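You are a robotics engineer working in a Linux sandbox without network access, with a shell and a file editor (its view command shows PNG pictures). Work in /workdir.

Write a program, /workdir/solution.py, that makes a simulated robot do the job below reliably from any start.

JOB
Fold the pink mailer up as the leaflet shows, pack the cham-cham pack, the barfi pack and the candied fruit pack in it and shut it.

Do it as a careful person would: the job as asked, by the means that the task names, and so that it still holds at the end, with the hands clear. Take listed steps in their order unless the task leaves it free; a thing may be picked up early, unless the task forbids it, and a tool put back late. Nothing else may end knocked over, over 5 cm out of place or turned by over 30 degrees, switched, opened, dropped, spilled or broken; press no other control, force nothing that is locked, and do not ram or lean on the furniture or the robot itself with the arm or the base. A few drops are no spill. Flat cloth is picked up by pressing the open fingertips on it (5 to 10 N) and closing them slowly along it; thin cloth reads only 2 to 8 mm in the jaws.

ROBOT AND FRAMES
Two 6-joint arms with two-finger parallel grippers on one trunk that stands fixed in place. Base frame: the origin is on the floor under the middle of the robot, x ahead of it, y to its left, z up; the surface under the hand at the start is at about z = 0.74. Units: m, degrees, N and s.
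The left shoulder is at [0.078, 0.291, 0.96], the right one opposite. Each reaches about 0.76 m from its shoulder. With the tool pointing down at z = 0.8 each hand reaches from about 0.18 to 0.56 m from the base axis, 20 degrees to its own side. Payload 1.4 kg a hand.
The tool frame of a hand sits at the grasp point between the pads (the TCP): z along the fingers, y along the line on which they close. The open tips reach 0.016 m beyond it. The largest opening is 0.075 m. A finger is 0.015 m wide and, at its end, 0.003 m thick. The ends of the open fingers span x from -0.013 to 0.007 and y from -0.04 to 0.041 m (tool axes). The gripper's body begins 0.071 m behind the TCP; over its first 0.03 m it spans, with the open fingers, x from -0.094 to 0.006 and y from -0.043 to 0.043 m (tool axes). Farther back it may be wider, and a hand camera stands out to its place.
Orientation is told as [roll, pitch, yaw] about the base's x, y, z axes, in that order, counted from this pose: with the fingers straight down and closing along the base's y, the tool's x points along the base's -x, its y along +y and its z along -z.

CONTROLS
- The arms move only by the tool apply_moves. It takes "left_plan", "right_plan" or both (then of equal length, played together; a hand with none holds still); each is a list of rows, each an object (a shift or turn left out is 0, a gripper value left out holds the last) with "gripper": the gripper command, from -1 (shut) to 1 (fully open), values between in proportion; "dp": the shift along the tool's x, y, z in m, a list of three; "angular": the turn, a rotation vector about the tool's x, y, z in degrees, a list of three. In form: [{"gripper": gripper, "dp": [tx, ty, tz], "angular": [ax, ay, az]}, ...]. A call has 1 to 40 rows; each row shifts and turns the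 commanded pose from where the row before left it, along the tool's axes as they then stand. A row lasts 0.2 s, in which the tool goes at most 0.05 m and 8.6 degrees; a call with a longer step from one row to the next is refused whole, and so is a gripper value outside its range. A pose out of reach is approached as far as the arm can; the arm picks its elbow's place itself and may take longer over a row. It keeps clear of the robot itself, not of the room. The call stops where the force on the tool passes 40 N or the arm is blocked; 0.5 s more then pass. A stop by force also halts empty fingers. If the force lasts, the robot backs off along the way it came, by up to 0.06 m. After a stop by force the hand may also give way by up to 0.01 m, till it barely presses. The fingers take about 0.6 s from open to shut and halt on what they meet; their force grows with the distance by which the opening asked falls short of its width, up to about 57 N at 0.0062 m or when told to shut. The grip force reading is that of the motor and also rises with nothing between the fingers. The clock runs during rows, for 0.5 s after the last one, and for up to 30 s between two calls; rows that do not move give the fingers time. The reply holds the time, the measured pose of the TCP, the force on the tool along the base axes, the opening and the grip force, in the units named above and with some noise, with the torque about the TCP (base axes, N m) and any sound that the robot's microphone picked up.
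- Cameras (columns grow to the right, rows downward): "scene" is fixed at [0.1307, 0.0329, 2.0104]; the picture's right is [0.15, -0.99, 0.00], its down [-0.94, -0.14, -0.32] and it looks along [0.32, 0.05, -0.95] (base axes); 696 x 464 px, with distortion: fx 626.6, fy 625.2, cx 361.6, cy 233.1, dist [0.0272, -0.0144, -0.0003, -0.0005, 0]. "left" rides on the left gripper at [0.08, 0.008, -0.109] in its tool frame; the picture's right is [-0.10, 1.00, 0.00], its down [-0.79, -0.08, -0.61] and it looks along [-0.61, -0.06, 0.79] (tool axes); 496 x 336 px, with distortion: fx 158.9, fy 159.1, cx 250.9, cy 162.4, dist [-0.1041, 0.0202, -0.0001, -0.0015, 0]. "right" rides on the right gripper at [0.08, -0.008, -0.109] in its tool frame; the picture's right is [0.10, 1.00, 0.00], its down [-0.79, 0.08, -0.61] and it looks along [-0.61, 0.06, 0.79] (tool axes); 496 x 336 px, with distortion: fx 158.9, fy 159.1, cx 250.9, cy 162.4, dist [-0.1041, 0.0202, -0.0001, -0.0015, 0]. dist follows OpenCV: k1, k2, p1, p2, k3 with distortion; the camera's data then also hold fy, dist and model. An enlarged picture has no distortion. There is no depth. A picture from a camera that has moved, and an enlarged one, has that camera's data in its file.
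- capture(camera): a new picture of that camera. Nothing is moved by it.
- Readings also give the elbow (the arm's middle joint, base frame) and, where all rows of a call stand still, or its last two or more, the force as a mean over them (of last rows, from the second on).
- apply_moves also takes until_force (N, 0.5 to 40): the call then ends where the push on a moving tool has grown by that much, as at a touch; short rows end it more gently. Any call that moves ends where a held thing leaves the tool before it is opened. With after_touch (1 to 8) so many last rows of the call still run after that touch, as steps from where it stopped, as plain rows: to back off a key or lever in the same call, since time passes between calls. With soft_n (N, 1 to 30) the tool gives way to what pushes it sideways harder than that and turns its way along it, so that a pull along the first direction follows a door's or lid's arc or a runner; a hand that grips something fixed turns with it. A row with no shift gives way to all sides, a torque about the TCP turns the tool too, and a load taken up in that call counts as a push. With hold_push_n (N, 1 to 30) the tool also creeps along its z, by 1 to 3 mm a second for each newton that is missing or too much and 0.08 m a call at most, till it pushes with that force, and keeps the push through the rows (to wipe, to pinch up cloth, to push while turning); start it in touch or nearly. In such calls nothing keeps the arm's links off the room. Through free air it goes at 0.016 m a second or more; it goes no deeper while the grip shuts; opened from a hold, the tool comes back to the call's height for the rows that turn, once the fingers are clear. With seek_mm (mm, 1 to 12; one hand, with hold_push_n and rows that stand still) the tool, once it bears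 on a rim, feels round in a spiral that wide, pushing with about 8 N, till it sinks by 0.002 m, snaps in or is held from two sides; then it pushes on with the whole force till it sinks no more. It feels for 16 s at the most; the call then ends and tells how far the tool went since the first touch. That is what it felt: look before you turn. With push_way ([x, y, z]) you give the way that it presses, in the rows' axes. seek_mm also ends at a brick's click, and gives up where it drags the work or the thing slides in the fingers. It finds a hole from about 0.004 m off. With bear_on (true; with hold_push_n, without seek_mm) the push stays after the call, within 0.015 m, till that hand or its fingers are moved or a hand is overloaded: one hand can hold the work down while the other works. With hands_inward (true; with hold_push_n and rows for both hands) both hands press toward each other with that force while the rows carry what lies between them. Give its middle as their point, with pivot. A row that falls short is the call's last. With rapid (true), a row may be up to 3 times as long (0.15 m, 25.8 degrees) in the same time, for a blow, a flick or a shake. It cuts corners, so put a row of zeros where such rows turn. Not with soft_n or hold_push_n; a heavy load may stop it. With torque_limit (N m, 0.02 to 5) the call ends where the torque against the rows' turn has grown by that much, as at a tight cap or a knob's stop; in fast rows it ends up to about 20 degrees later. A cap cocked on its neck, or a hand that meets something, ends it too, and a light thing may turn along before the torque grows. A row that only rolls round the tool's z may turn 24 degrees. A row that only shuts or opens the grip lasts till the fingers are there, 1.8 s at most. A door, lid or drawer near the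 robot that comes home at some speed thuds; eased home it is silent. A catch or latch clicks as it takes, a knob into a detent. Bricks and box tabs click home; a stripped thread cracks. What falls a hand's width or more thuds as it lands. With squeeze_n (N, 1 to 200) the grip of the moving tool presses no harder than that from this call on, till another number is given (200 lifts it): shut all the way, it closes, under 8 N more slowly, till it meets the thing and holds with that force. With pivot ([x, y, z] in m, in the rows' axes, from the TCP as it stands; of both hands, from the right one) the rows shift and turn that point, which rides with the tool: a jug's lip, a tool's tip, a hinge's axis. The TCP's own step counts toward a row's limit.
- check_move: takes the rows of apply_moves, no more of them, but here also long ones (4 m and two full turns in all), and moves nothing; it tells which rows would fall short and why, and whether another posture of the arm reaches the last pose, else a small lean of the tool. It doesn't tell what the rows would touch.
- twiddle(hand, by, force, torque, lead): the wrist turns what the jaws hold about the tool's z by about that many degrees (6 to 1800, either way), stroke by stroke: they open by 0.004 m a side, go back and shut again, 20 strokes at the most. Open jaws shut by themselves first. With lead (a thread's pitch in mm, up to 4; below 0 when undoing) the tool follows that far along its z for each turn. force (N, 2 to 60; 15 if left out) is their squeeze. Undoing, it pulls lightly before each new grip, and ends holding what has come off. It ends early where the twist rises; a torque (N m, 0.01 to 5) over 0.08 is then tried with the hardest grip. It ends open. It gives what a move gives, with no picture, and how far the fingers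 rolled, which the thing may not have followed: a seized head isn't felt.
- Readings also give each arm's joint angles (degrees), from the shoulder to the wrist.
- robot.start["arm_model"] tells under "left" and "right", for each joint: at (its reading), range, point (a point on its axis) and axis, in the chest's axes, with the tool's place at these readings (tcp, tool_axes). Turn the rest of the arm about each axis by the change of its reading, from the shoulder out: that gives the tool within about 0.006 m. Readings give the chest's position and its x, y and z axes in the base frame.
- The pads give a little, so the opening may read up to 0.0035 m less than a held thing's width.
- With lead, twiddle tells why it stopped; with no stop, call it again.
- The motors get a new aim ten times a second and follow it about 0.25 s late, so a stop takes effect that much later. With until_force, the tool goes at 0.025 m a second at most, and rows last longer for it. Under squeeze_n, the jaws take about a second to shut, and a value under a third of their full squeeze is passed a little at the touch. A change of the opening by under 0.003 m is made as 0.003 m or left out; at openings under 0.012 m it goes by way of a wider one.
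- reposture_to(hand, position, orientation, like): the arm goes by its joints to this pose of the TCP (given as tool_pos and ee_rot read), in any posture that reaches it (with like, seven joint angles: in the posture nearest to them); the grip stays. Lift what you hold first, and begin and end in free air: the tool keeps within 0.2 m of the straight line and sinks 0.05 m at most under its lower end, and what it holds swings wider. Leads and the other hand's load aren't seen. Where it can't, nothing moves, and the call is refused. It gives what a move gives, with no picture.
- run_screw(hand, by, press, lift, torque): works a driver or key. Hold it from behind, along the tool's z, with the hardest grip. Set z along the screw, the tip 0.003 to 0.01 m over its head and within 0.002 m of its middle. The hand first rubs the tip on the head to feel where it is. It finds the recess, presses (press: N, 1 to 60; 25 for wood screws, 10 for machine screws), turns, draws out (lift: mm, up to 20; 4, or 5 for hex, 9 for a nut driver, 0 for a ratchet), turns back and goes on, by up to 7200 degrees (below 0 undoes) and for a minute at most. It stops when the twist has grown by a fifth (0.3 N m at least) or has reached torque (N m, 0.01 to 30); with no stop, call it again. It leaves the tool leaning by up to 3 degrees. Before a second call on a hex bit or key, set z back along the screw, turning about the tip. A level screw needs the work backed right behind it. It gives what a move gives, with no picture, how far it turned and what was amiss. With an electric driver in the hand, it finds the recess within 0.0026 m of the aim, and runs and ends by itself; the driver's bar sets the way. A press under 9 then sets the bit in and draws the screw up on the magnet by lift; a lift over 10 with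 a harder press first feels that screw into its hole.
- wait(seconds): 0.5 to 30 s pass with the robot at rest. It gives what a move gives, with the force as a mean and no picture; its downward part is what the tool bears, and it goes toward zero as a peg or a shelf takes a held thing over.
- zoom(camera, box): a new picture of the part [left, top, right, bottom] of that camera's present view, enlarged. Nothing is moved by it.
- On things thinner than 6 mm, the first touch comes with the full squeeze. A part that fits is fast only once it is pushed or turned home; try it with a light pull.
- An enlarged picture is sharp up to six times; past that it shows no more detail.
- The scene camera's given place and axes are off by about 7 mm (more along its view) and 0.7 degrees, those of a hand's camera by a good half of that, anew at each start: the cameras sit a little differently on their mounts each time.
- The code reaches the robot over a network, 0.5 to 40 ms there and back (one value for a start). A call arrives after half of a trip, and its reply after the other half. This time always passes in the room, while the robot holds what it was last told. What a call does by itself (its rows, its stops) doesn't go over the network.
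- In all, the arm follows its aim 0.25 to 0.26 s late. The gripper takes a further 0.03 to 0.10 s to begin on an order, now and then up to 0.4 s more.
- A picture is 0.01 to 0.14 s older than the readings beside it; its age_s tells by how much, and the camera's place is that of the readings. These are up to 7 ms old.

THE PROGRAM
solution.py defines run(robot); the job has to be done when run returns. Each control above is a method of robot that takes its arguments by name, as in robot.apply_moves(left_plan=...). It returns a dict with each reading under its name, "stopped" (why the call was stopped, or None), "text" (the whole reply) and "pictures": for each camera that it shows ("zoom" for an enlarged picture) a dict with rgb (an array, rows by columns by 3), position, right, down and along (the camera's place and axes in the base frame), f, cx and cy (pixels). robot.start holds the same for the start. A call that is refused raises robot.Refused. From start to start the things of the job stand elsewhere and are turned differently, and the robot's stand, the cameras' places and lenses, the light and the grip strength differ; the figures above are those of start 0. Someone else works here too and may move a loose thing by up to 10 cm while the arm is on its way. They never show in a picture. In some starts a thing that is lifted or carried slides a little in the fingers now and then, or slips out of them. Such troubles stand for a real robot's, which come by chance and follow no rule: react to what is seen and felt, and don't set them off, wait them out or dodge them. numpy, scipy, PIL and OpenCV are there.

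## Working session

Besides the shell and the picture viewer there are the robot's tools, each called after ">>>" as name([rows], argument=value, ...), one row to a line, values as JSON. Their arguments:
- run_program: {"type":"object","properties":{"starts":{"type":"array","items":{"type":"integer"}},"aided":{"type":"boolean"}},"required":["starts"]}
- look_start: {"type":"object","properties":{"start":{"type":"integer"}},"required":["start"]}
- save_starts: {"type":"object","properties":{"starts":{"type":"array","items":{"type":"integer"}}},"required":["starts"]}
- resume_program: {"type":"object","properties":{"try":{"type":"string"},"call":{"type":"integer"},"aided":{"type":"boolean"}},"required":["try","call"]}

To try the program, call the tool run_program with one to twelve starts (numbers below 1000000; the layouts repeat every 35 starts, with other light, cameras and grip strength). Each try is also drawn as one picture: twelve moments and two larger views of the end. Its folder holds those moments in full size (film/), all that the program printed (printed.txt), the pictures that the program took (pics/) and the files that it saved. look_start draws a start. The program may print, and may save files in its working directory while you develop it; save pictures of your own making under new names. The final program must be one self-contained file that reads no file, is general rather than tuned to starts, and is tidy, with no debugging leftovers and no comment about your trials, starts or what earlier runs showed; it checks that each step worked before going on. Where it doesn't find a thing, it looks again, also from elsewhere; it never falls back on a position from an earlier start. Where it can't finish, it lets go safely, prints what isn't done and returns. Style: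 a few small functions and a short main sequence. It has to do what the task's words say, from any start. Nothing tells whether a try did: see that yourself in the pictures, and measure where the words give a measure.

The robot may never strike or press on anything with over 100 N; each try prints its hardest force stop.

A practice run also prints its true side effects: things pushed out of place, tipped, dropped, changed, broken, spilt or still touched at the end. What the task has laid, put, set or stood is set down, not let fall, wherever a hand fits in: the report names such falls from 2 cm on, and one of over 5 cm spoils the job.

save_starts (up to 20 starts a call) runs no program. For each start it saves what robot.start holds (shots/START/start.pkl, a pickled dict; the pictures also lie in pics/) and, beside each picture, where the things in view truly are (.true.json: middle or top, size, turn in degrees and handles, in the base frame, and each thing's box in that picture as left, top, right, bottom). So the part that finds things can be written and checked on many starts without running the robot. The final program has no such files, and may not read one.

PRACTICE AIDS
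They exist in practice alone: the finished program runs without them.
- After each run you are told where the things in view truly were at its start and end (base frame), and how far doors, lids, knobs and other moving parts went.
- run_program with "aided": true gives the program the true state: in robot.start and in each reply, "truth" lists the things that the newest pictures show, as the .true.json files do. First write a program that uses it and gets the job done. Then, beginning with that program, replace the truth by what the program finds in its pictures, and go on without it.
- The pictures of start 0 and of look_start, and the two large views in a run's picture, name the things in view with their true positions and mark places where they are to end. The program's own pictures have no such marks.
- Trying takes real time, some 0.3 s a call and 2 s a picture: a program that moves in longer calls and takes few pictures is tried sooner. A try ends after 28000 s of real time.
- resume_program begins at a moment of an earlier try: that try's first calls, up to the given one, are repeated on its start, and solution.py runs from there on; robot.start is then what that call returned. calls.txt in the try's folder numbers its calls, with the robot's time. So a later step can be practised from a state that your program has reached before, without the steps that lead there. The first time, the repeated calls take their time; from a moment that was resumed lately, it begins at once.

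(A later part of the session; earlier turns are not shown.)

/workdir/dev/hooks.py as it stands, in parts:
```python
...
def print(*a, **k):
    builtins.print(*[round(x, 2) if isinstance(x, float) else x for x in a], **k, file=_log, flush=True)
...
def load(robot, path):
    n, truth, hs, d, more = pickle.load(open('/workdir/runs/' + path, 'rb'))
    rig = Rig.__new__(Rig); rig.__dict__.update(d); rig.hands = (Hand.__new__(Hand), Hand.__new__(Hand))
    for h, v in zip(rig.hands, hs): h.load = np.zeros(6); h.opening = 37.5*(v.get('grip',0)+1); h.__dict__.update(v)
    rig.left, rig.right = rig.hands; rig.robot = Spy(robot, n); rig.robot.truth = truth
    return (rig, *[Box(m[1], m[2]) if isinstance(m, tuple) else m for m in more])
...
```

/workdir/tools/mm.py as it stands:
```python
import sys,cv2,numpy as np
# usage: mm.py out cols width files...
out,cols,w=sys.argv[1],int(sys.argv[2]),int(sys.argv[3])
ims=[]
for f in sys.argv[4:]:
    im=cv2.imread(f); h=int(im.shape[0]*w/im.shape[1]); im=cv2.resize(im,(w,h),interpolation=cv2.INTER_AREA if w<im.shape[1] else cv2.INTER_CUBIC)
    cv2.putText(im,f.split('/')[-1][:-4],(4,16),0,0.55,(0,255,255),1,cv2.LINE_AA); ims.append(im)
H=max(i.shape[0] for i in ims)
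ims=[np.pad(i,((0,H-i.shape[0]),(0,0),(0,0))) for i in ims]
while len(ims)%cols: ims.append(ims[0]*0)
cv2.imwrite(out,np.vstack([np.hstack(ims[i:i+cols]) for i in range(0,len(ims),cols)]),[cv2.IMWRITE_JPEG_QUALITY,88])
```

```bash
cd /workdir; cat src/f_packs.py src/h_lid.py
```

```text
# ---------------------------------------------------------------- handling the packs

def hand_balls(opening):
    """Balls (x, y, z, radius) that cover a hand, in the frame of its fingertips."""
    half = opening / 2
    jaw = [(0, half + 2, -6, 7), (-8, half + 3, -22, 13), (-20, half + 6, -45, 20), (-15, half + 12, -80, 27),
           (-65, half + 12, -80, 30)]
    return np.array(jaw + [(x, -y, z, r) for x, y, z, r in jaw]
                    + [(-44, 0, -135, 35), (-44, 0, -190, 50), (35, 0, -138, 20), (87, 0, -136, 26)])


class Surroundings:
    """What a hand must keep clear of while it handles one pack, as clearances at several heights."""

    def __init__(self, work, pack, box):
        packs_ = [other.solids()[0] for other in work.loose if other is not pack]
        panels_ = [(corners[:, 2].max() - TABLE, corners) for corners in box.solids()]
        self.layers = [(100, clearance(work.others)), (25, clearance(footprint(packs_)))] + [
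            (high, clearance(footprint([corners for top, corners in panels_ if top > low]))) for low, high in ((10, 62), (70, 280))]
        self.taken = (np.minimum(self.layers[0][1], self.layers[1][1]) < 15) | (GRID[..., 0] < work.edge + 15)

    def admit(self, tips, opening):
        balls = hand_balls(opening)
        centres, radii = place(tips, balls[:, :3]), balls[:, 3]
        return not any(((centres[:, 2] - radii < TABLE + height) & (room[cell_of(centres)] < radii)).any()
                       for height, room in self.layers)


def holding(pack, turn, pitch):
    """Fingertip pose in a pack's frame for a grip with the camera toward its x, turned by an angle."""
    return pose(rotation=rot(turn * Z)) @ aim([0, 0, pack.size[2] - 11], -Z - slope(pitch) * X, X)


def opening_for(pack, turn):
    return min(75, pack.size[0 if turn % 180 else 1] + 22)


def choose_grip(rig, pack, frames, around, any_side=False):
    """A hand, turn and pitch with which a pack can be held in all these frames, or None."""
    turns = (0, 180, 90, 270) if any_side and pack.size[0] < 60 else (0, 180)
    for hand in rig.hands[::1 if frames[0][1, 3] > 0 else -1]:
        for pitch in (12, 22, 32, 40):
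            for turn in turns:
                grips = [frame @ holding(pack, turn, pitch) for frame in frames]
                if all(around.admit(grip, opening_for(pack, turn)) for grip in grips) \
                        and hand.reaches(*grips, *(raised(grip, 70) for grip in grips)):
                    return hand, turn, pitch


def pick_up(work, pack, also=None):
    """Look at a pack from close by, grip it and lift it; returns the hand, turn and pitch of the grip.

    With also, the grip is one that serves to put it down in that frame as well.
    """
    rig, around = work.rig, Surroundings(work, pack, work.box)
    for _ in range(4):
        choice = choose_grip(rig, pack, [pack.frame] + ([] if also is None else [also]), around, also is not None)
        if choice is None:
            raise Failed(f"there is no room to grip the {pack.name}")
        hand, turn, pitch = choice
        grip, opening = pack.frame @ holding(pack, turn, pitch), opening_for(pack, turn)
        rig.travel({hand: raised(grip, 70)}, grip={hand: 75})
        before = pack.frame
        if not find_pack([rig.view(hand)], pack, within=120):
            work.hunt(pack)
        elif abs(wrap(angle_of(pack.frame) - angle_of(before))) > 90:
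            pack.frame = shifted(pack.frame, [0, 0, 180])
        if np.all(np.less(gap(before, pack.frame), (15, 12))):
            break
    grip = pack.frame @ holding(pack, turn, pitch)
    rig.move({hand: [raised(grip, 40), grip]}, grip={hand: opening}, step=15, rest=1)
    rig.grip({hand: 0}, rest=8, squeeze_n=7)
    rig.move({hand: raised(grip, 20)}, step=10)
    check_held(hand, pack, turn)
    return choice


def check_held(hand, pack, turn):
    if abs(hand.width + 1.5 - pack.size[0 if turn % 180 else 1]) > 5:
        raise Failed(f"the {pack.name} is not in the jaws")


def set_aside(work, pack, goal):
    """Lift a pack and set it down elsewhere on the table."""
    rig = work.rig
    hand, turn, pitch = pick_up(work, pack, goal)
    start, end = (frame @ holding(pack, turn, pitch) for frame in (pack.frame, goal))
    rig.travel({hand: [raised(start, 40), raised(end, 40)]})
    check_held(hand, pack, turn)
    rig.move({hand: end}, step=10, rest=2)
    rig.grip({hand: opening_for(pack, turn)}, squeeze_n=200)
    rig.back_off([hand], up=70)
    pack.frame = goal
    find_pack([rig.view(hand)], pack, within=60)


def pull(work, pack, hand, path):
    """Slide a pack that cannot be gripped where it lies with a fingertip on its top."""
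    slide(work.rig, {hand: path}, force=3)
    pack.frame = pose(path[-1][:3, 3] - path[0][:3, 3]) @ pack.frame
    work.look()
    if not find_pack(work.views, pack, within=120):
        work.hunt(pack)


def plan_pull(work, pack, around):
    """A hand and the poses that slide a pack to the nearest spot where it can be gripped, or None."""
    top, mailer = place(pack.frame, pack.size[2] * Z), footprint(work.box.solids())
    blocked = work.others | mailer | (around.layers[1][1] == 0) | (GRID[..., 0] < work.edge + 15)
    blocked &= ~footprint(pack.solids(), 5)
    for length in range(50, 200, 20):
        for angle in sorted(range(0, 360, 15), key=lambda angle: abs(angle - 180)):
            way = length * np.r_[polar((0, 0), 1, angle), 0]
            goals = [pose(share * way) @ pack.frame for share in (0.7, 1)]
            if (footprint([np.vstack(pack.solids() + pack.solids(goals[1]))]) & blocked).any() \
                    or not all(choose_grip(work.rig, pack, [goal], around, True) for goal in goals):
                continue
            for hand in work.rig.hands[::1 if top[1] > 0 else -1]:
                for camera in (-X, hand.side * Y, -hand.side * Y):
                    path = leaning_in(hand, [top + share * way for share in (0, 0.5, 1)], camera)
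                    if path and all(around.admit(tips, 0) and place(tips, [87, 0, -136])[2] > TABLE + 45 for tips in path):
                        return hand, path


def plan_aside(work, pack, around, suits):
    """The nearest spot that suits and to which the pack can be lifted, or None."""
    spots = GRID[::3, ::3][~around.taken[::3, ::3] & ~footprint(work.box.solids(), 35)[::3, ::3]]
    for spot in sorted(spots, key=lambda spot: np.linalg.norm(spot - pack.frame[:3, 3]))[:900]:
        for turn in (0, 30, -30, 60, -60, 90, -90):
            goal = on_table(*spot[:2], angle_of(pack.frame) + turn)
            if not (footprint(pack.solids(goal)) & (around.taken | footprint(work.box.solids()))).any() and suits(goal) \
                    and choose_grip(work.rig, pack, [pack.frame, goal], around, True):
                return goal


def rearrange(work, pack, suits):
    """Bring a pack to a spot that suits."""
    for _ in range(5):
        if suits(pack.frame, 0):
            return
        around = Surroundings(work, pack, work.box)
        if choose_grip(work.rig, pack, [pack.frame], around, True):
            goal = plan_aside(work, pack, around, lambda goal: suits(goal, 10))
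            done = goal is None or work.attempt(set_aside, pack, goal)
        else:
            goal = plan_pull(work, pack, around)
            done = goal is None or work.attempt(pull, pack, *goal)
        if goal is None:
            return
        if not done:
            work.hunt(pack)


def make_room(work):
    """Move those packs that lie where the mailer is to be folded, or where they could not be gripped later."""
    frames = itinerary(work, work.box.frame) + [work.ear_site, work.tray_site]
    frames = [blend(a, b, share) for a, b in zip(frames, frames[1:]) for share in np.linspace(0, 1, 12)]
    needed = [corners for frame in frames for corners in flat(frame)] + [cuboid(work.tray_site, (480, 70, 0))]
    room = clearance(footprint(needed))
    tray = Box(work.tray_site, TRAY)
    for pack in sorted(work.loose, key=lambda pack: -room[cell_of(pack.frame[:3, 3])]):
        later = Surroundings(work, pack, tray)
        rearrange(work, pack, lambda frame, spare: room[footprint(pack.solids(frame))].min() > 8 + spare
                  and choose_grip(work.rig, pack, [frame], later))


def put_in(work, pack):
    """Carry a pack to its spot in the mailer and set it down there, leaning away from the upright lid."""
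    rig, frame = work.rig, work.box.frame
    hand, turn, pitch = pick_up(work, pack)
    s, tilt = -hand.side, 19
    seat = pose(np.add(pack.spot, [0, 0, pack.size[1] / 2 * np.sin(np.radians(tilt))]), rot(tilt * X))
    down = frame @ seat @ holding(pack, 0 if s > 0 else 180, pitch)
    above = pose(work.box.way([0, -slope(tilt), 1]) * (80 - pack.spot[2])) @ down
    beside = pose(work.box.way([s * 130, -25, 20])) @ above
    rig.travel({hand: [raised(hand.tips(hand.goal), 70), beside, above]})
    check_held(hand, pack, turn)
    rig.move({hand: down}, step=10, rest=2)
    rig.grip({hand: pack.size[1] + 7}, squeeze_n=200)
    rig.move({hand: [above, beside]})


def is_packed(work, pack):
    """Whether the last pictures show the pack on its spot."""
    spot = work.box.frame @ pose(pack.spot)
    found, agreed = fit_pack(work.views, pack, spot)
    return agreed > 0.2 and gap(found, spot)[0] < 30


def pack_all(work):
    """Put the packs in, in the order named."""
    for pack in list(work.loose):
        for _ in range(4):
            rearrange(work, pack, lambda frame, _: choose_grip(work.rig, pack, [frame], Surroundings(work, pack, work.box)))
            work.attempt(put_in, pack)
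            work.look()
            if is_packed(work, pack):
                break
            work.hunt(pack)
        else:
            raise Failed(f"the {pack.name} could not be put in")
        work.loose.remove(pack)


# ---------------------------------------------------------------- the lid

def lid_site(work):
    return on_table(470, min(work.tray_site[1, 3], 60), -90)


def on_wing(box, s, angle, back=0):
    return box.bent({("wing", s): angle}).panel(("wing", s)) @ aim([s * 108, 167, 1.5], [-s, -0.8, 0], -Y) @ pose(-back * Z)


def across_wing(box, s, u, front, opening):
    """Station with the jaws across a wing's crease, one finger in front of the wing and one behind the lid."""
    return box.frame @ aim([s * u, front + opening / 2, 116], [-s, 0, -0.8], -Z), (), opening


def crease_wings(work):
    """Grip both wings, carry the mailer out by them, swing each past square, then pinch both flat onto the lid."""
    rig, box = work.rig, work.box
    there = Box(lid_site(work), box.angles)
    sides = {hand: -hand.side for hand in rig.hands}

    def both(stations, **options):
        rig.move({hand: stations(s) for hand, s in sides.items()}, **options)

    start = {s: box.angles["wing", s] for s in (1, -1)}
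    rig.travel({hand: on_wing(box, s, start[s], 50) for hand, s in sides.items()}, grip=dict.fromkeys(sides, 40))
    take_card(rig, {hand: on_wing(box, s, start[s]) for hand, s in sides.items()})
    both(lambda s: [on_wing(Box(blend(box.frame, there.frame, share), box.angles), s, start[s] + share * (80 - start[s]))
                    for share in np.linspace(0, 1, 9)[1:]], step=10, rest=2)
    work.box = there
    for swings in ((0, 14, 28), (14, 0, -14, -28)):
        both(lambda s: [on_wing(there, s, 90 + s * swing) for swing in swings], step=12, rest=1)
        rig.robot.wait(seconds=7)
    both(lambda s: [on_wing(there, s, angle) for angle in (80 - 15 * s, 70)], step=15)
    rig.grip(dict.fromkeys(sides, 24), rest=2)
    both(lambda s: [on_wing(there, s, 70, 35), pose(there.way(s * 35 * X)) @ on_wing(there, s, 60, 35),
                    across_wing(there, s, 120, 20, 38)], rest=1)
    both(lambda s: [across_wing(there, s, *at) for at in ((92, 20, 38), (76, 20, 38), (62, 21, 36), (50, 24, 32))], step=6, rest=1)
    both(lambda s: across_wing(there, s, 48, 45, 9), step=4, rest=7)
    both(lambda s: [across_wing(there, s, *at) for at in ((50, 24, 32), (76, 20, 38), (130, 20, 38))], step=10)


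def fold_wings(work):
    """Crease the lid's wings so that they stand square to it."""
    for _ in range(3):
        work.attempt(crease_wings)
        work.look({("wing", 1): 93, ("wing", -1): 93, "lid": 0})
        if min(work.box.angles["wing", s] for s in (1, -1)) > 78:
            return
    raise Failed("the lid's wings do not stay folded")


def on_flap(box, angle, back=0):
    return box.bent({"flap": angle}).panel("flap") @ aim([51, 240, 1.5], [-slope(70), -1, 0], Y) @ pose(-back * Z)


def astride(box, lid, along, pitch, opening, load=(0, 0), off=0):
    """Station with the back fingertip on the lid, so far from its hinge, and the front one toward the flap."""
    turn = rot(pitch * X)
    tip = box.bent({"lid": lid}).local([12, 109.5 + along, -off], "lid") - turn @ Y * opening / 2
    return box.frame @ pose(tip, turn @ aim(Z, [-slope(42), 0, -1], X)[:3, :3]), box.way([0, *load]), opening


def crease_flap(work):
    """Grip the flap from the side and bend it square; it springs back by almost half."""
    rig, box, hand = work.rig, work.box, work.rig.right
    there, start = Box(lid_site(work), box.angles), box.angles["flap"]
    rig.travel({hand: [pose(box.way([60, -40, 0])) @ on_flap(box, start, 60), on_flap(box, start, 50)]}, grip={hand: 40})
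    take_card(rig, {hand: on_flap(box, start)})
    rig.move({hand: on_flap(there, start)}, step=10)
    work.box = there
    rig.move({hand: [(on_flap(there, angle), -5 * Z) for angle in np.linspace(start, 96, 6)]}, step=8, rest=2)
    rig.robot.wait(seconds=7)
    rig.move({hand: [on_flap(there, 80), on_flap(there, 60)]}, step=12)
    rig.grip({hand: 24}, rest=2)
    rig.move({hand: on_flap(there, 60, 70)})


def fold_flap(work):
    """Crease the tuck flap."""
    for _ in range(3):
        work.attempt(crease_flap)
        work.look({"flap": 56, "lid": 0})
        if work.box.angles["flap"] > 40:
            return
    raise Failed("the flap does not stay folded")


def tuck_in(work):
    """Push the flap past square with the front fingertip, wedge it against the lid and lead it in behind the front wall."""
    rig, box, hand = work.rig, work.box, work.rig.right

    def pushing(lid, flap, force):
        tip = box.bent({"lid": lid, "flap": flap}).local([0, 250, 0], "flap")
        return astride(box, 0, tip[2] - 56.5, 0, 48, (0, -force), off=tip[1] - 5)

    def wedging(lid, flap, on_flap_at, on_lid_at, load):
        bent = box.bent({"lid": lid, "flap": flap})
        chord = bent.local([0, 209 - on_lid_at, 0], "lid") - bent.local([0, 209 + on_flap_at, 0], "flap")
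        return astride(box, lid, 99.5 - on_lid_at, np.degrees(np.arctan2(chord[2], chord[1])), np.linalg.norm(chord), load)

    first = pushing(0, 55, 0)[0]
    rig.travel({hand: [pose(box.way([130, -20, 60])) @ first, raised(first, 50)]}, grip={hand: 48})
    rig.move({hand: raised(first, 12)}, step=12)
    rig.move({hand: [pushing(*at) for at in ((0, 58, 0), (6, 75, 1.8), (10, 90, 3.5), (11, 102, 3.5), (12, 112, 3))]}, step=6, rest=1)
    rig.move({hand: [wedging(*at) for at in (
        (16, 112, 42, 22, (-1.2, -3.5)), (22, 112, 42, 24, (-2, -4)), (30, 112, 41, 26, (-1.8, -4)),
        (42, 112, 40, 28, (-1.2, -4.2)), (54, 112, 40, 28, (-1, -4.2)), (62, 112, 38, 30, (-1, -4.2)),
        (70, 110, 33, 36, (-1, -4.2)))]}, step=6, rest=1)
    rig.move({hand: [astride(box, lid, 63, pitch, opening, (-1, -force)) for lid, pitch, opening, force in (
        (72, 12, 46, 5), (74, -12, 48, 5.5), (82, -12, 48, 6), (90, -12, 48, 9))]}, step=5, rest=3)
    rig.back_off([hand], up=60)


def press_lid(work):
    """Press the lid home near its front edge."""
    rig, hand = work.rig, work.rig.right
    spot = lowest(lean(work.box.frame, [8, -28, 61], 1, 22, 0, X))
    rig.travel({hand: [over(spot, 140), raised(spot, 45)]}, grip={hand: 0})
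    rig.move({hand: [(spot, -2 * Z), (spot, -10 * Z)]}, step=6, rest=10)
    rig.back_off([hand], up=50)


def shut_lid(work):
    """Shut the lid with its wings and flap inside the walls."""
    for _ in range(4):
        work.attempt(tuck_in if work.box.angles["lid"] < 68 else press_lid)
        work.box = work.box.bent({"flap": 90, ("wing", 1): 92, ("wing", -1): 92})
        work.look({"lid": 88})
        if work.box.angles["lid"] > 86:
            return
    raise Failed("the lid does not stay shut")


# ---------------------------------------------------------------- the job

STEPS = [make_room, fold_front, fold_ears, fold_right_side, fold_left_side, pack_all, fold_wings, fold_flap, shut_lid]


def run(robot):
    rig, steps = Rig(robot), list(STEPS)
    try:
        work = Work(rig)
        while steps:
            steps[0](work)
            steps.pop(0)
    except (Failed, robot.Refused) as error:
        release(rig)
        print(f"Stopped: {error}. Not done:", ", ".join(step.__name__.replace("_", " ") for step in steps))
```

```bash
cd /workdir; cat src/g_fold.py; cat tools/off.py tools/sv.py tools/last.sh; ls tools
```

```text
# ---------------------------------------------------------------- moving the mailer

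def itinerary(work, frame):
    """Poses by which the flat blank gets from a pose to its first place: to where it has room to turn, round, and on."""
    turn = wrap(angle_of(work.front_site) - angle_of(frame))
    if abs(turn) <= 25:
        return [frame, work.front_site]
    turned = [rot((angle_of(frame) + share * turn) * Z) for share in np.linspace(0, 1, int(abs(turn) / 56) + 2)]
    return [frame] + [pose(work.turning_centre - r @ BLANK_CENTRE, r) for r in turned] + [work.front_site]


def drag(work):
    """Slide the flat blank a stage toward its first place under two fingertips."""
    stages = itinerary(work, work.box.frame)[:3]
    frames = [blend(a, b, share) for a, b in zip(stages, stages[1:]) if max(gap(a, b)) > 4 for share in np.linspace(0, 1, 7)[1:]]
    frames = [stages[0]] + frames
    halfway = rot((angle_of(frames[0]) + wrap(angle_of(frames[-1]) - angle_of(frames[0])) / 2) * Z)
    paths = {hand: leaning_in(hand, [place(frame, [0, 12, CARD] + halfway.T @ Y * hand.side * 92) for frame in frames])
             for hand in work.rig.hands}
    if None in paths.values():
        raise Failed("the mailer lies out of reach")
    slide(work.rig, paths, force=5)
    work.box = Box(frames[-1], work.box.angles)


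def carry(work, goal):
    """Slide the mailer to a place by its upright front wall."""
    rig, hand = work.rig, work.rig.right
    point = work.box.local([35, -93, CARD / 2], "front")
    start, end = (lean(frame, point, 1, 10, 4, X) for frame in (work.box.frame, goal))
    rig.travel({hand: [over(start, 110), raised(start, 40)]}, grip={hand: 36})
    take_card(rig, {hand: start})
    rig.move({hand: end}, step=10, rest=1)
    work.box = Box(goal, work.box.angles)
    rig.grip({hand: 30}, rest=2)
    rig.back_off([hand], up=60)


def bring(work, site):
    """Have the mailer stand at a place, give or take a little."""
    for _ in range(9):
        distance, angle = gap(work.box.frame, site)
        if distance < 16 and angle < 7:
            return
        work.attempt(*((drag,) if work.box.angles["front"] < 60 else (carry, site)))
        work.look()
    raise Failed("the mailer could not be moved into place")


# ---------------------------------------------------------------- walls and ears

def pry(work, hand, edge, outward, camera, back, weight, roll, squeeze, shove):
    """Lift a flat panel by its cut edge: one fingertip stands on the card, the other pad grips the edge, the hand rolls."""
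    rig, box = work.rig, work.box
    outward, camera = box.way(outward), box.way(camera)
    axis = np.cross(outward, Z)
    foot = box.at([*edge, CARD]) - 67 * outward
    fingers = -Z - slope(back) * axis * np.sign(axis @ camera)
    stance = raised(turn_about(foot, -3.5 * axis) @ aim(foot + 37.5 * outward, fingers, camera), 6 * np.sin(np.radians(back)))

    def standing(target, toe, push=0):
        torque = np.cross(foot - target[:3, 3], (toe - weight) * Z)
        return target, np.r_[-(weight + toe) * Z - push * outward, torque / 1000]

    rig.travel({hand: [over(stance), raised(stance, 25)]}, grip={hand: 75})
    rig.move({hand: [stance, standing(stance, 4)]}, step=8)
    stance = pose(-4 * outward) @ stance
    rig.move({hand: standing(stance, 4)}, grip={hand: 0}, rest=4, squeeze_n=squeeze)
    rolled = [pose(-a * a / 300 * outward) @ turn_about(foot, a * axis) @ stance for a in np.linspace(3, roll, 7)]
    rig.move({hand: [standing(stance, 4, shove)] + [standing(target, -3, shove) for target in rolled]}, step=5)
    rig.move({hand: [rolled[-1], raised(rolled[-1], 4)]}, grip={hand: 75}, squeeze_n=200)
    rig.move({hand: raised(turn_about(foot, -roll * axis) @ rolled[-1], 70)})


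def push_over(work, s, name, edge, stance, holder, weight, push, step):
    """While one hand holds the card down, a fingertip goes under a lifted panel and lays it far over till it is creased."""
    rig, box = work.rig, work.box
    hand, other = hand_on(rig, s)
    outward = np.cross(Z, PANELS[name][2])

    def on_panel(point, angle):
        return by_pad(stance(np.r_[point[:2], max(point[2], 1.75)], angle), box.way(outward), 26)

    def swing(angles, push=0.0, seat=0.0):
        path = []
        for angle in angles:
            bent = box.bent({name: angle})
            force = bent.way(push * Z - seat * np.clip((60 - angle) / 30, 0, 1) * outward, name)
            path.append((on_panel(bent.local([*edge, 0] - 10 * outward, name), angle), force))
        return {hand: path, other: [(holder, -weight * Z - force * [1, 1, 0]) for _, force in path]}

    rim, angle = box.local([*edge, 0], name), box.angles[name]
    outside, under = (on_panel(rim + reach * outward - 12 * Z, angle) for reach in (10, -6))
    rig.travel({hand: [over(outside), raised(outside, 35)], other: [over(holder), raised(holder, 25)]}, grip={hand: 26, other: 0})
    rig.move({other: [holder, (holder, -weight * Z)]}, step=8)
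    rig.move({hand: [outside, (under, box.way(-2.2 * outward))]}, step=8)
    rig.move(swing(np.linspace(angle + 4, 157, 12), push, 2), step=step)
    rig.robot.wait(seconds=8)
    rig.move(swing([140, 120, 100, 81]), step=12)
    rig.back_off(rig.hands, up=85)


def pry_front(work):
    roll, back, shove = (27, 12, 6) if work.box.angles["front"] < 5 else (35, 15, 5)
    pry(work, work.rig.right, (45, -109.3), -Y, X, back, 22, roll, 14, shove)


def push_front(work):
    frame = work.box.frame
    push_over(work, 1, "front", (18, -109.3), lambda point, a: lean(frame, point, 1, 33, np.interp(a, [30, 100], [27, 10]), X),
              lowest(lean(frame, [-30, 16, CARD], -1, 32, 0)), weight=16, push=3.5, step=6)


def fold_front(work):
    """Raise the front wall."""
    work.look()
    pried = 0
    for _ in range(8):
        if work.box.angles["front"] > 68:
            return
        if pried == 0 or gap(work.box.frame, work.front_site)[0] > 40:
            bring(work, work.front_site)
        if work.box.angles["front"] < 13 or pried < 2:
            pried += work.attempt(pry_front)
            work.look({"front": min(work.box.angles["front"] + 9, 20)})
        else:
            work.attempt(push_front)
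            work.look({"front": 84})
    raise Failed("the front wall does not stay up")


def push_back_ear(work, s):
    frame = work.box.frame
    push_over(work, s, ("back ear", s), (s * 133.5, 74), lambda point, a: lean(frame, point, s, np.clip(60 - a / 2, 12, 36), 5),
              lowest(lean(frame, [-s * 35, 80, CARD], -s, 22, 5)), weight=10, push=1.5, step=8)


def turn_front_ear(work, s):
    """Grip an ear of the upright front wall and swing it far in."""
    rig, box, name = work.rig, work.box, ("front ear", s)
    hand, other = hand_on(rig, s)

    def on_ear(angle):
        return box.bent({name: angle, "front": (box.angles["front"] + 92) / 2}).panel(name) @ aim([s * 119, -76, 1.5], Y, -s * X)

    start, holder = box.angles[name], lowest(lean(box.frame, [-s * 130, 10, CARD], -s, 15, 0))
    rig.travel({hand: [over(on_ear(start), 110), raised(on_ear(start), 45)], other: [over(holder), raised(holder, 25)]},
               grip={hand: 40, other: 0})
    rig.move({other: [holder, (holder, -10 * Z)]}, step=8)
    take_card(rig, {hand: on_ear(start)})
    rig.move({hand: [on_ear(angle) for angle in np.linspace(start, 160, 9)]}, step=8, rest=1)
    rig.robot.wait(seconds=8)
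    rig.move({hand: [on_ear(angle) for angle in (140, 120, 97)]}, step=12)
    rig.grip({hand: 25}, rest=2)
    rig.back_off(rig.hands, up=80)


def fold_ear(work, name):
    """Crease an ear so that it stays turned in."""
    kind, s = name
    for _ in range(4):
        if gap(work.box.frame, work.ear_site)[0] > 30 or gap(work.box.frame, work.ear_site)[1] > 12:
            bring(work, work.ear_site)
        if kind == "back ear" and work.box.angles[name] < 20:
            work.attempt(pry, hand_on(work.rig, s)[0], (s * 133.5, 74), s * X, -Y, 10, 19, 26, 12, 2)
            work.look({name: 10})
        work.attempt(push_back_ear if kind == "back ear" else turn_front_ear, s)
        work.look({name: 94})
        if work.box.angles[name] > 70:
            return
    raise Failed(f"a {kind} does not stay turned in")


def fold_ears(work):
    """Crease all four ears."""
    work.box = work.box.bent({("front ear", 1): 8, ("front ear", -1): 8})
    for name in (("back ear", 1), ("back ear", -1), ("front ear", 1), ("front ear", -1)):
        fold_ear(work, name)


def on_back_ear(box, s, angle, pitch, along, out):
    """Fingertip pose on a back ear with the back wall at an angle."""
    return lean(box.frame, box.bent({"back": angle}).local([s * 85, 51.5 + along, out + 1.5], "back"), s, 0, pitch)


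def raising(box, target, moment):
    """Station that turns the back wall with a moment (N mm) while it presses its crease onto the table."""
    force = -5 * Z
    torque = (np.cross(box.at([0, 51.5, 1.5]) - target[:3, 3], force) @ box.way(X) + moment) * box.way(X)
    return target, np.r_[force, torque / 1000]


def on_side(frame, s):
    """Fingertip pose that holds both ears of a side, or its finished wall."""
    return lean(frame, [s * 85, 10, 18], s, 0, 42)


def raise_back(work):
    """Raise the back wall by its ears, hand over hand; the left hand ends holding both left ears."""
    rig, box = work.rig, work.box
    left, right = rig.hands
    angle = box.angles["back"]
    if angle < 30:
        first = on_back_ear(box, -1, angle, angle, 24, 28)
        rig.travel({left: [over(first, 110), first @ pose(-40 * Z)]}, grip={left: 36})
        take_card(rig, {left: first})
        turns = ((10, 250), (20, 350), (30, 250), (45, 180))
        rig.move({left: [raising(box, on_back_ear(box, -1, a, a, 24, 28), m) for a, m in turns if a > angle]}, step=7, rest=1)
        angle = 45
    second = on_back_ear(box, 1, angle, angle - 37, 30, 33)
    rig.travel({right: [over(second @ pose(-45 * Z), 120), second @ pose(-45 * Z)]}, grip={right: 36})
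    take_card(rig, {right: second})
    if box.angles["back"] < 30:
        rig.move({left: left.tips(left.goal), right: raising(box, second, 170)}, grip={left: 36}, rest=1)
        rig.back_off([left], 40)
    rig.travel({left: lean(work.tray_site, [-140, -15, 115], -1, 10, 35)})
    stages = [(Box(blend(box.frame, work.tray_site, share)), angle + share * (90 - angle)) for share in np.linspace(0.2, 1, 5)]
    rig.move({right: [raising(at, on_back_ear(at, 1, a, a - 37, 30, 33), 170) for at, a in stages]}, step=7, rest=1)
    work.box = Box(work.tray_site, box.angles | {"back": 90})
    ears = on_side(work.box.frame, -1)
    rig.travel({left: ears @ pose(-55 * Z)}, grip={left: 36})
    take_card(rig, {left: ears})
    rig.move({right: right.tips(right.goal)}, grip={right: 25}, rest=2)
    rig.back_off([right], 50)


def roll_side(work, s):
    """Lift a side from the table, roll it over the ears and press its tab home, while the other hand holds the far side."""
    rig, box = work.rig, work.box
    hand, other = hand_on(rig, s)
    hold = other.tips(other.goal)

    def at(point, out=0, force=(0, 0), opening=0, edge=5):
        target = lean(box.frame, [s * point[0], -6, point[1]], s, out, 33) @ pose(edge * X)
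        target = target @ pose(np.sign(target[:3, 1] @ box.way(s * X)) * opening / 2 * Y)
        return target, box.way([s * force[0], 0, force[1]]), opening

    def lifting(angle, push):
        bend = max(angle, 67)
        point = polar(polar(polar((88.3, 1.5), 122, angle), -17, bend), 5, bend - 90)
        force = polar(polar((0, 0), push, angle + 90), -np.interp(angle, [20, 60], [2.5, 0]), angle)
        return at(point, np.interp(angle, [60, 95], [32, 22]), force)

    def topping(angle, push, opening, out):
        return at(polar(polar((86.5, 60), 45, angle), 3.5, angle - 90), out, polar((0, 0), push, angle + 90), opening)

    def tucking(angle, push, out):
        point = polar(polar((82, 59.5), 42, angle), 1.5, angle - 90)
        return at(point, out, polar((0, 0), push, angle + 90), 96 - point[0])

    rig.travel({hand: at((215, 90), 32)[0]}, grip={hand: 0})
    rig.move({other: turn_about(box.at([-s * 88, 0, 0]), box.way(-s * 8 * Y)) @ hold, hand: at((228, 40), 32)}, step=15, rest=1)
    rig.move({hand: [at((222, 16), 32), at((200, 14), 32)]}, step=12)
    rig.move({other: (hold, -5 * Z), hand: lifting(17, 1.5)}, step=8)
    rig.move({hand: [lifting(*a) for a in ((25, 2), (35, 1.5), (50, 1.2), (65, 1.2), (80, 1.2), (92, 1.2))]}, step=12)
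    rig.move({hand: [topping(*a) for a in ((100, 3, 0, 20), (115, 4.5, 0, 18), (135, 3, 0, 15), (135, 3, 45, 15),
                                           (150, 2.5, 52, 12), (165, 2.5, 56, 10), (180, 2.5, 58, 10))]}, step=6)
    rig.move({hand: [tucking(*a) for a in ((190, 3, 10), (205, 3, 10), (220, 2.5, 8), (235, 2.5, 6), (250, 2.5, 3),
                                           (258, 2.5, 0))]}, step=5, rest=1)
    hooked = any(hook_tab(rig, hand, at((86, 22))[0], at((86, 14))[0]) for _ in range(3))
    rig.back_off([hand], 70)
    top = at((82, 62), edge=-5)[0]
    rig.move({hand: raised(top, 12)}, grip={hand: 0}, rest=2)
    rig.move({hand: [top, (top, -12 * Z)]}, step=6, rest=2)
    rig.back_off([hand], up=35)
    if not hooked:
        raise Failed("a side's tab does not stay in its slot")


def hook_tab(rig, hand, high, low):
    """Squeeze the rolled side, stroke it down, and feel whether it stays thin when the jaws ease."""
    rig.move({hand: high}, rest=1)
    rig.grip({hand: 0}, rest=4)
    rig.move({hand: (high, -6 * Z)}, grip={hand: 7}, rest=1)
    rig.grip({hand: 10.2}, rest=2)
    rig.move({hand: [(low, -4 * Z), low]}, step=3)
    rig.grip({hand: 28}, rest=2)
    rig.grip({hand: 0}, rest=6, squeeze_n=2)
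    thin = hand.width < 12
    rig.grip({hand: 22}, rest=1, squeeze_n=200)
    return thin


def rolled(s):
    return {(name, s): 90 for name in ("outer", "top", "inner", "front ear", "back ear")}


TRAY = {"front": 90, "back": 90} | rolled(1) | rolled(-1)


def fold_right_side(work):
    """Raise the back wall and roll the right side, which locks it."""
    rig = work.rig
    for _ in range(3):
        if work.attempt(raise_back):
            work.look({"back": 90}, [rig.right])
            if work.box.angles["back"] > 75:
                break
            release(rig)
        work.look({"back": 45})
    else:
        raise Failed("the back wall could not be held up")
    roll_side(work, 1)
    rig.move({rig.left: rig.left.tips(rig.left.goal)}, grip={rig.left: 30}, rest=2)
    rig.back_off([rig.left], 55, 30)
    work.box = work.box.bent(rolled(1))
    work.look({"back": 90, ("outer", 1): 90})
    if min(work.box.angles["back"], work.box.angles["outer", 1]) < 75:
        raise Failed("the right side has come undone")


def fold_left_side(work):
    """Hold the finished right side and roll the left one."""
    rig = work.rig
    wall = on_side(work.box.frame, 1)
    rig.travel({rig.right: [over(wall @ pose(-72 * Z), 110), wall @ pose(-72 * Z)]}, grip={rig.right: 36})
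    rig.move({rig.right: wall}, step=12)
    rig.grip({rig.right: 0})
    roll_side(work, -1)
    rig.move({rig.right: wall}, grip={rig.right: 30}, rest=2)
    rig.back_off([rig.right], 72, 20)
    work.box = work.box.bent(TRAY)
    work.look({("outer", 1): 90, ("outer", -1): 90})
    if min(work.box.angles["outer", s] for s in (1, -1)) < 75:
        raise Failed("a side has come undone")
    work.box = work.box.bent(TRAY)
# offline: exec sources, load a checkpoint without robot
NOLOG=1
import glob
exec(''.join(open(f).read() for f in sorted(glob.glob('/workdir/src/*.py')))+open('/workdir/dev/hooks.py').read())
del print
class Dummy:
    start={}; Refused=Exception
def offline(path='008_start34/ck_cal.pkl'): return load(Dummy(),path)
def _seg(a,b,n): return np.linspace(a,b,n)
def hand_points(w):
    P=[];tag=[]
    def add(p,t): p=np.reshape(p,(-1,3)); P.append(p); tag.extend([t]*len(p))
    for s in(1,-1):
        for z in np.arange(0,-69,-4.):
            rear=np.interp(-z,[0,50,61,68],[-5.5,-52,-70,-95]); th=np.interp(-z,[0,25,68],[2.5,6.5,24])
            for x in np.linspace(6.3,rear,int((6.3-rear)/8)+2):
                f=1 if x>-15 else 0.5
                add([[x,s*w/2,z],[x,s*(w/2+th*f),z]],'tip' if z>-13 else 'finger')
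    g=lambda xs,ys,zs: np.stack(np.meshgrid(xs,ys,zs),-1)
    add(g(_seg(-96,6.5,9),_seg(-w/2-36,w/2+36,8),[-68,-78]),'carriage')
    add(g(_seg(-96,6.5,9),_seg(-42,42,7),[-78,-102]),'body')
    for z in range(-110,-200,-15): add([[-44+29*np.cos(a),29*np.sin(a),z] for a in np.arange(0,6.28,.6)],'motor')
    add(g(_seg(-15,80,9),[0],[-138]),'stick'); add(g([72,102],[-20,20],[-122,-150]),'camera')
    return np.vstack(P),np.array(tag)
def arm_points(h,q,w):
    P,t=hand_points(w); P=place(h.tips(q),P)
    _,pts,ax=h.chain(q+h.offsets); pts=place(h.base,pts); S=[];sph=np.array([[1,0,0],[-1,0,0],[0,1,0],[0,-1,0],[0,0,1],[0,0,-1]])
    for c,r in [(pts[4]+ax[4]*d,32) for d in(-60,-30,0,25)]+[(pts[3],38)]+[(p,32) for p in _seg(pts[3],pts[2],7)]: S.append(c+r*sph)
    S=np.vstack(S); return np.vstack([P,S]),np.r_[t,['wrist']*len(S)]
def panel_gap(box,name,P):
    l=place(inverse(box.panel(name)),P); o=PANELS[name][3]; a,b=o,np.roll(o,-1,0); d=b-a
    t=np.clip(((l[:,None,:2]-a)*d).sum(-1)/(d*d).sum(-1),0,1); e=np.linalg.norm(l[:,None,:2]-a-t[...,None]*d,axis=-1).min(1)*~inside(o,l)
    return np.hypot(e,np.maximum(abs(l[:,2]-1.5)-1.5,0))
from scipy.spatial import cKDTree
def check(tag,box,items,skip=(),near=8):
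    """items: {hand:(pose,w)}"""
    out=f'{tag}:'; A={}
    for h,(T,w) in items.items():
        h.range[2,0]=18
        q,m=h.joints_for(T,h.goal)
        if m>1: q,m=min((h.joints_for(T,s) for s in(h.zero,np.array([0,30,100,0,90,0.]))),key=lambda r:r[1])
        if m<1: h.goal=q
        P,t=A[h]=arm_points(h,q,w); out+=f' {h.name[0]}{q.round().astype(int).tolist()}'+(f' MISS{m:.0f}' if m>1 else '')
        body=t!='tip'; z=P[body,2]-TABLE; i=z.argmin()
        if t[body][i]!='finger' and z[i]<40: out+=f' table:{t[body][i]}{z[i]:.0f}'
        mid=(abs(P[:,1])<260)&(P[:,2]<1000)
        if P[mid,0].min()<190: out+=f' trunk x{P[mid,0].min():.0f}'
        for n in PANELS:
            if n in skip: continue
            d=panel_gap(box,n,P[body]); i=d.argmin()
            if d[i]<near: out+=f' {n}:{t[body][i]}{d[i]:.0f}'
    if len(A)==2:
        (P,t),(Q,u)=A.values(); d,j=cKDTree(Q).query(P); i=d.argmin(); out+=f' hands {t[i]}/{u[j[i]]} {d[i]:.0f}'
    print(out.replace("'",''))
exec(open('/workdir/tools/off.py').read())
S=(0,1,7,9,10,14,15,19,27,28,29,31)
def balance(views, blank):
    spots=place(blank,np.dstack(np.meshgrid(np.linspace(-70,70,12),np.linspace(-90,240,24),[CARD])))
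    colours=np.concatenate([v.colours(spots).reshape(-1,3) for v in views])
    colours=colours[(pinkness(colours)>0.06)&(colours.mean(1)>70)]
    colour=np.median(colours[pinkness(colours)>=np.median(pinkness(colours))],0)
    return np.array([1.11,.87,1.02])*colour.mean()/colour
def survey_data(s):
    d=pickle.load(open(f'/workdir/runs/062_start{s}/survey.pkl','rb')); V=[]
    for l,rgb,f,n,q in d['views']:
        v=View(dict(l,rgb=rgb),n or 'scene',q); v.frame=f; V.append(v)
    d['views']=V; m=d['truth']['pink mailer']
    g={n:balance([v for v in V[:19] if v.name==n],d['B']) for n in('scene','left','right')}
    for v in V: v.gain=g[v.name]
    d['shift']=d['B']@inverse(on_table(m['centre'][0]*1000,m['centre'][1]*1000,m['yaw']))
    d['packs']={n:d['shift']@on_table(t['centre'][0]*1000,t['centre'][1]*1000,t['yaw']) for n,t in d['truth'].items() if 'pack' in n}
    return d
def diff(a,b,m=360): e=inverse(b)@a; return np.r_[e[:2,3],(angle_of(e)+m/2)%m-m/2]
#!/bin/bash
# last.sh [cols width first]: log of the last run and a montage of its pictures
cd /workdir; R=$(ls -d runs/* | tail -1); echo $R; cat $R/log.txt
[ -n "$1" ] && python3 tools/mm.py view/a.jpg $1 $2 $(ls $R/pics/*.png | grep -v '/000_' | tail -n ${3:-12})
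exit 0
a1.py
a2.py
build.sh
col.py
col2.py
geo.py
hp.py
last.sh
maps.py
maps2.py
mm.py
mont.py
off.py
rect.py
summ.py
sv.py
t0.py
t1.py
t2.py
```

```bash
cd /workdir; ls runs | tail -20; ls runs/062_start1; ls -t dev | head; cat dev/$(ls -t dev | head -1); python3 - <<'E'
import pickle
d=pickle.load(open('/workdir/runs/062_start1/survey.pkl','rb'))
print(d.keys())
for k,v in d['truth'].items(): print(k,v)
E
```

```text
054_start34
055_start34
056_start34
057_start34
058_start34
059_start34
060_start34
061_start34
062_start0
062_start1
062_start10
062_start14
062_start15
062_start19
062_start27
062_start28
062_start29
062_start31
062_start7
062_start9
calls.txt
ck_cal.pkl
film
film.png
log.txt
pics
printed.txt
solution.py
survey.pkl
e38.py
hooks.py
e37.py
e36.py
lid2.py
e35.py
lid.py
e34.py
e33.py
pack.py
def exp(robot):
    rig=Rig(Spy(robot)); t0=time.time()
    B,views=calibrate(rig); m=rig.robot.truth['pink mailer']
    print('B',B[:3,3],angle_of(B),m['centre'],m['yaw'],'t',time.time()-t0)
    for h in rig.hands: print(h.offsets)
    save(rig,'cal',B)
    c=place(B,[0,45,0])
    rig.move({h:aim([np.clip(c[0]-70,330,430),np.clip(c[1],-60,90)+h.side*215,TABLE+190],[0.21,0,-1],-X) for h in rig.hands},grip=dict.fromkeys(rig.hands,0),step=40,rest=1,free=True)
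    looks=[rig.view(h,c,260) for h in rig.hands]+[rig.view(h) for h in rig.hands]
    dump('survey',views+looks,B=B,truth=rig.robot.truth)
dict_keys(['views', 'B', 'truth'])
pink mailer {'name': 'pink mailer', 'centre': [0.416, 0.039, 0.741], 'size': [0.176, 0.103, 0.003], 'yaw': 130.0, 'tilt': 0, 'foot_top_z': [0.74, 0.743]}
cham-cham pack {'name': 'cham-cham pack', 'centre': [0.424, -0.27, 0.752], 'size': [0.1, 0.045, 0.024], 'yaw': -25.0, 'tilt': 0, 'foot_top_z': [0.74, 0.764]}
inside {'name': 'pink mailer inside', 'top': [0.412, 0.036, 0.743], 'size': [0.132, 0.076], 'yaw': 130.0}
barfi pack {'name': 'barfi pack', 'centre': [0.391, 0.291, 0.75], 'size': [0.075, 0.04, 0.02], 'yaw': -166.0, 'tilt': 0, 'foot_top_z': [0.74, 0.76]}
candied fruit pack {'name': 'candied fruit pack', 'centre': [0.472, -0.183, 0.75], 'size': [0.055, 0.04, 0.02], 'yaw': 164.0, 'tilt': 0, 'foot_top_z': [0.74, 0.76]}
right wall top {'name': 'pink mailer right wall top', 'centre': [0.319, 0.154, 0.741], 'moves': 'turns', 'axis': [0.77, 0.64, 0.0], 'pivot': [0.322, 0.151, 0.741], 'now': -0.0, 'shut_open': [90.0, 0.0]}
right outer wall {'name': 'pink mailer right outer wall', 'centre': [0.34, 0.129, 0.741], 'moves': 'turns', 'axis': [0.77, 0.64, 0.0], 'pivot': [0.359, 0.107, 0.741], 'now': -0.0, 'shut_open': [90.0, 0.0]}
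right inner wall {'name': 'pink mailer right inner wall', 'centre': [0.299, 0.178, 0.741], 'handles': [[0.286, 0.194, 0.741]], 'moves': 'turns', 'axis': [0.77, 0.64, 0.0], 'pivot': [0.317, 0.156, 0.741], 'now': -0.0, 'shut_open': [90.0, 0.0]}
left lid wing {'name': 'pink mailer left lid wing', 'centre': [0.356, -0.139, 0.741], 'handles': [[0.361, -0.161, 0.741]], 'moves': 'turns', 'axis': [-0.77, -0.64, 0.0], 'pivot': [0.344, -0.121, 0.741], 'now': 0.0, 'shut_open': [90.0, 0.0]}
right back ear {'name': 'pink mailer right back ear', 'centre': [0.286, 0.071, 0.741], 'handles': [[0.278, 0.086, 0.741]], 'moves': 'turns', 'axis': [0.77, 0.64, 0.0], 'pivot': [0.299, 0.052, 0.741], 'now': 0.0, 'shut_open': [90.0, 0.0]}
tuck flap {'name': 'pink mailer tuck flap', 'centre': [0.236, -0.112, 0.741], 'handles': [[0.222, -0.123, 0.741]], 'moves': 'turns', 'axis': [-0.64, 0.77, 0.0], 'pivot': [0.255, -0.095, 0.741], 'now': -0.0, 'shut_open': [90.0, 0.0]}
lid {'name': 'pink mailer lid', 'centre': [0.293, -0.063, 0.741], 'moves': 'turns', 'axis': [-0.64, 0.77, 0.0], 'pivot': [0.332, -0.031, 0.741], 'now': -0.0, 'shut_open': [90.0, 0.0]}
right front ear {'name': 'pink mailer right front ear', 'centre': [0.407, 0.172, 0.741], 'handles': [[0.393, 0.183, 0.741]], 'moves': 'turns', 'axis': [0.77, 0.64, 0.0], 'pivot': [0.423, 0.156, 0.741], 'now': -0.0, 'shut_open': [90.0, 0.0]}
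left back ear {'name': 'pink mailer left back ear', 'centre': [0.424, -0.094, 0.741], 'handles': [[0.438, -0.105, 0.741]], 'moves': 'turns', 'axis': [-0.77, -0.64, 0.0], 'pivot': [0.408, -0.078, 0.741], 'now': 0.0, 'shut_open': [90.0, 0.0]}
back wall {'name': 'pink mailer back wall', 'centre': [0.354, -0.013, 0.741], 'moves': 'turns', 'axis': [-0.64, 0.77, 0.0], 'pivot': [0.376, 0.006, 0.741], 'now': -0.0, 'shut_open': [90.0, 0.0]}
right lid wing {'name': 'pink mailer right lid wing', 'centre': [0.23, 0.012, 0.741], 'handles': [[0.209, 0.02, 0.741]], 'moves': 'turns', 'axis': [0.77, 0.64, 0.0], 'pivot': [0.245, -0.003, 0.741], 'now': 0.0, 'shut_open': [90.0, 0.0]}
brass pillar sleeve {'name': 'brass pillar sleeve', 'centre': [0.324, -0.377, 0.789], 'size': [0.018, 0.017, 0.078], 'yaw': -90.0, 'tilt': 0, 'foot_top_z': [0.75, 0.828]}
steel leg sleeve {'name': 'steel leg sleeve', 'centre': [0.272, -0.377, 0.773], 'size': [0.018, 0.017, 0.046], 'yaw': -90.0, 'tilt': 0, 'foot_top_z': [0.75, 0.796]}
press spindle {'name': 'press spindle', 'centre': [0.298, -0.542, 0.786], 'size': [0.026, 0.026, 0.072], 'yaw': 90.0, 'tilt': 0, 'foot_top_z': [0.75, 0.822]}
peg board {'name': 'peg board', 'centre': [0.298, -0.457, 0.754], 'size': [0.21, 0.1, 0.028], 'yaw': -90.0, 'tilt': 0, 'foot_top_z': [0.74, 0.768]}
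green cradle {'name': 'green cradle', 'centre': [0.489, -0.477, 0.746], 'size': [0.132, 0.117, 0.012], 'yaw': -90.0, 'tilt': 0, 'foot_top_z': [0.74, 0.752]}
front wall {'name': 'pink mailer front wall', 'centre': [0.477, 0.091, 0.741], 'moves': 'turns', 'axis': [0.64, -0.77, 0.0], 'pivot': [0.455, 0.072, 0.741], 'now': 0.0, 'shut_open': [90.0, 0.0]}
left outer wall {'name': 'pink mailer left outer wall', 'centre': [0.491, -0.051, 0.741], 'moves': 'turns', 'axis': [-0.77, -0.64, 0.0], 'pivot': [0.472, -0.029, 0.741], 'now': -0.0, 'shut_open': [90.0, 0.0]}
left wall top {'name': 'pink mailer left wall top', 'centre': [0.512, -0.076, 0.741], 'moves': 'turns', 'axis': [-0.77, -0.64, 0.0], 'pivot': [0.509, -0.073, 0.741], 'now': -0.0, 'shut_open': [90.0, 0.0]}
left inner wall {'name': 'pink mailer left inner wall', 'centre': [0.532, -0.1, 0.741], 'handles': [[0.545, -0.116, 0.741]], 'moves': 'turns', 'axis': [-0.77, -0.64, 0.0], 'pivot': [0.514, -0.078, 0.741], 'now': -0.0, 'shut_open': [90.0, 0.0]}
```

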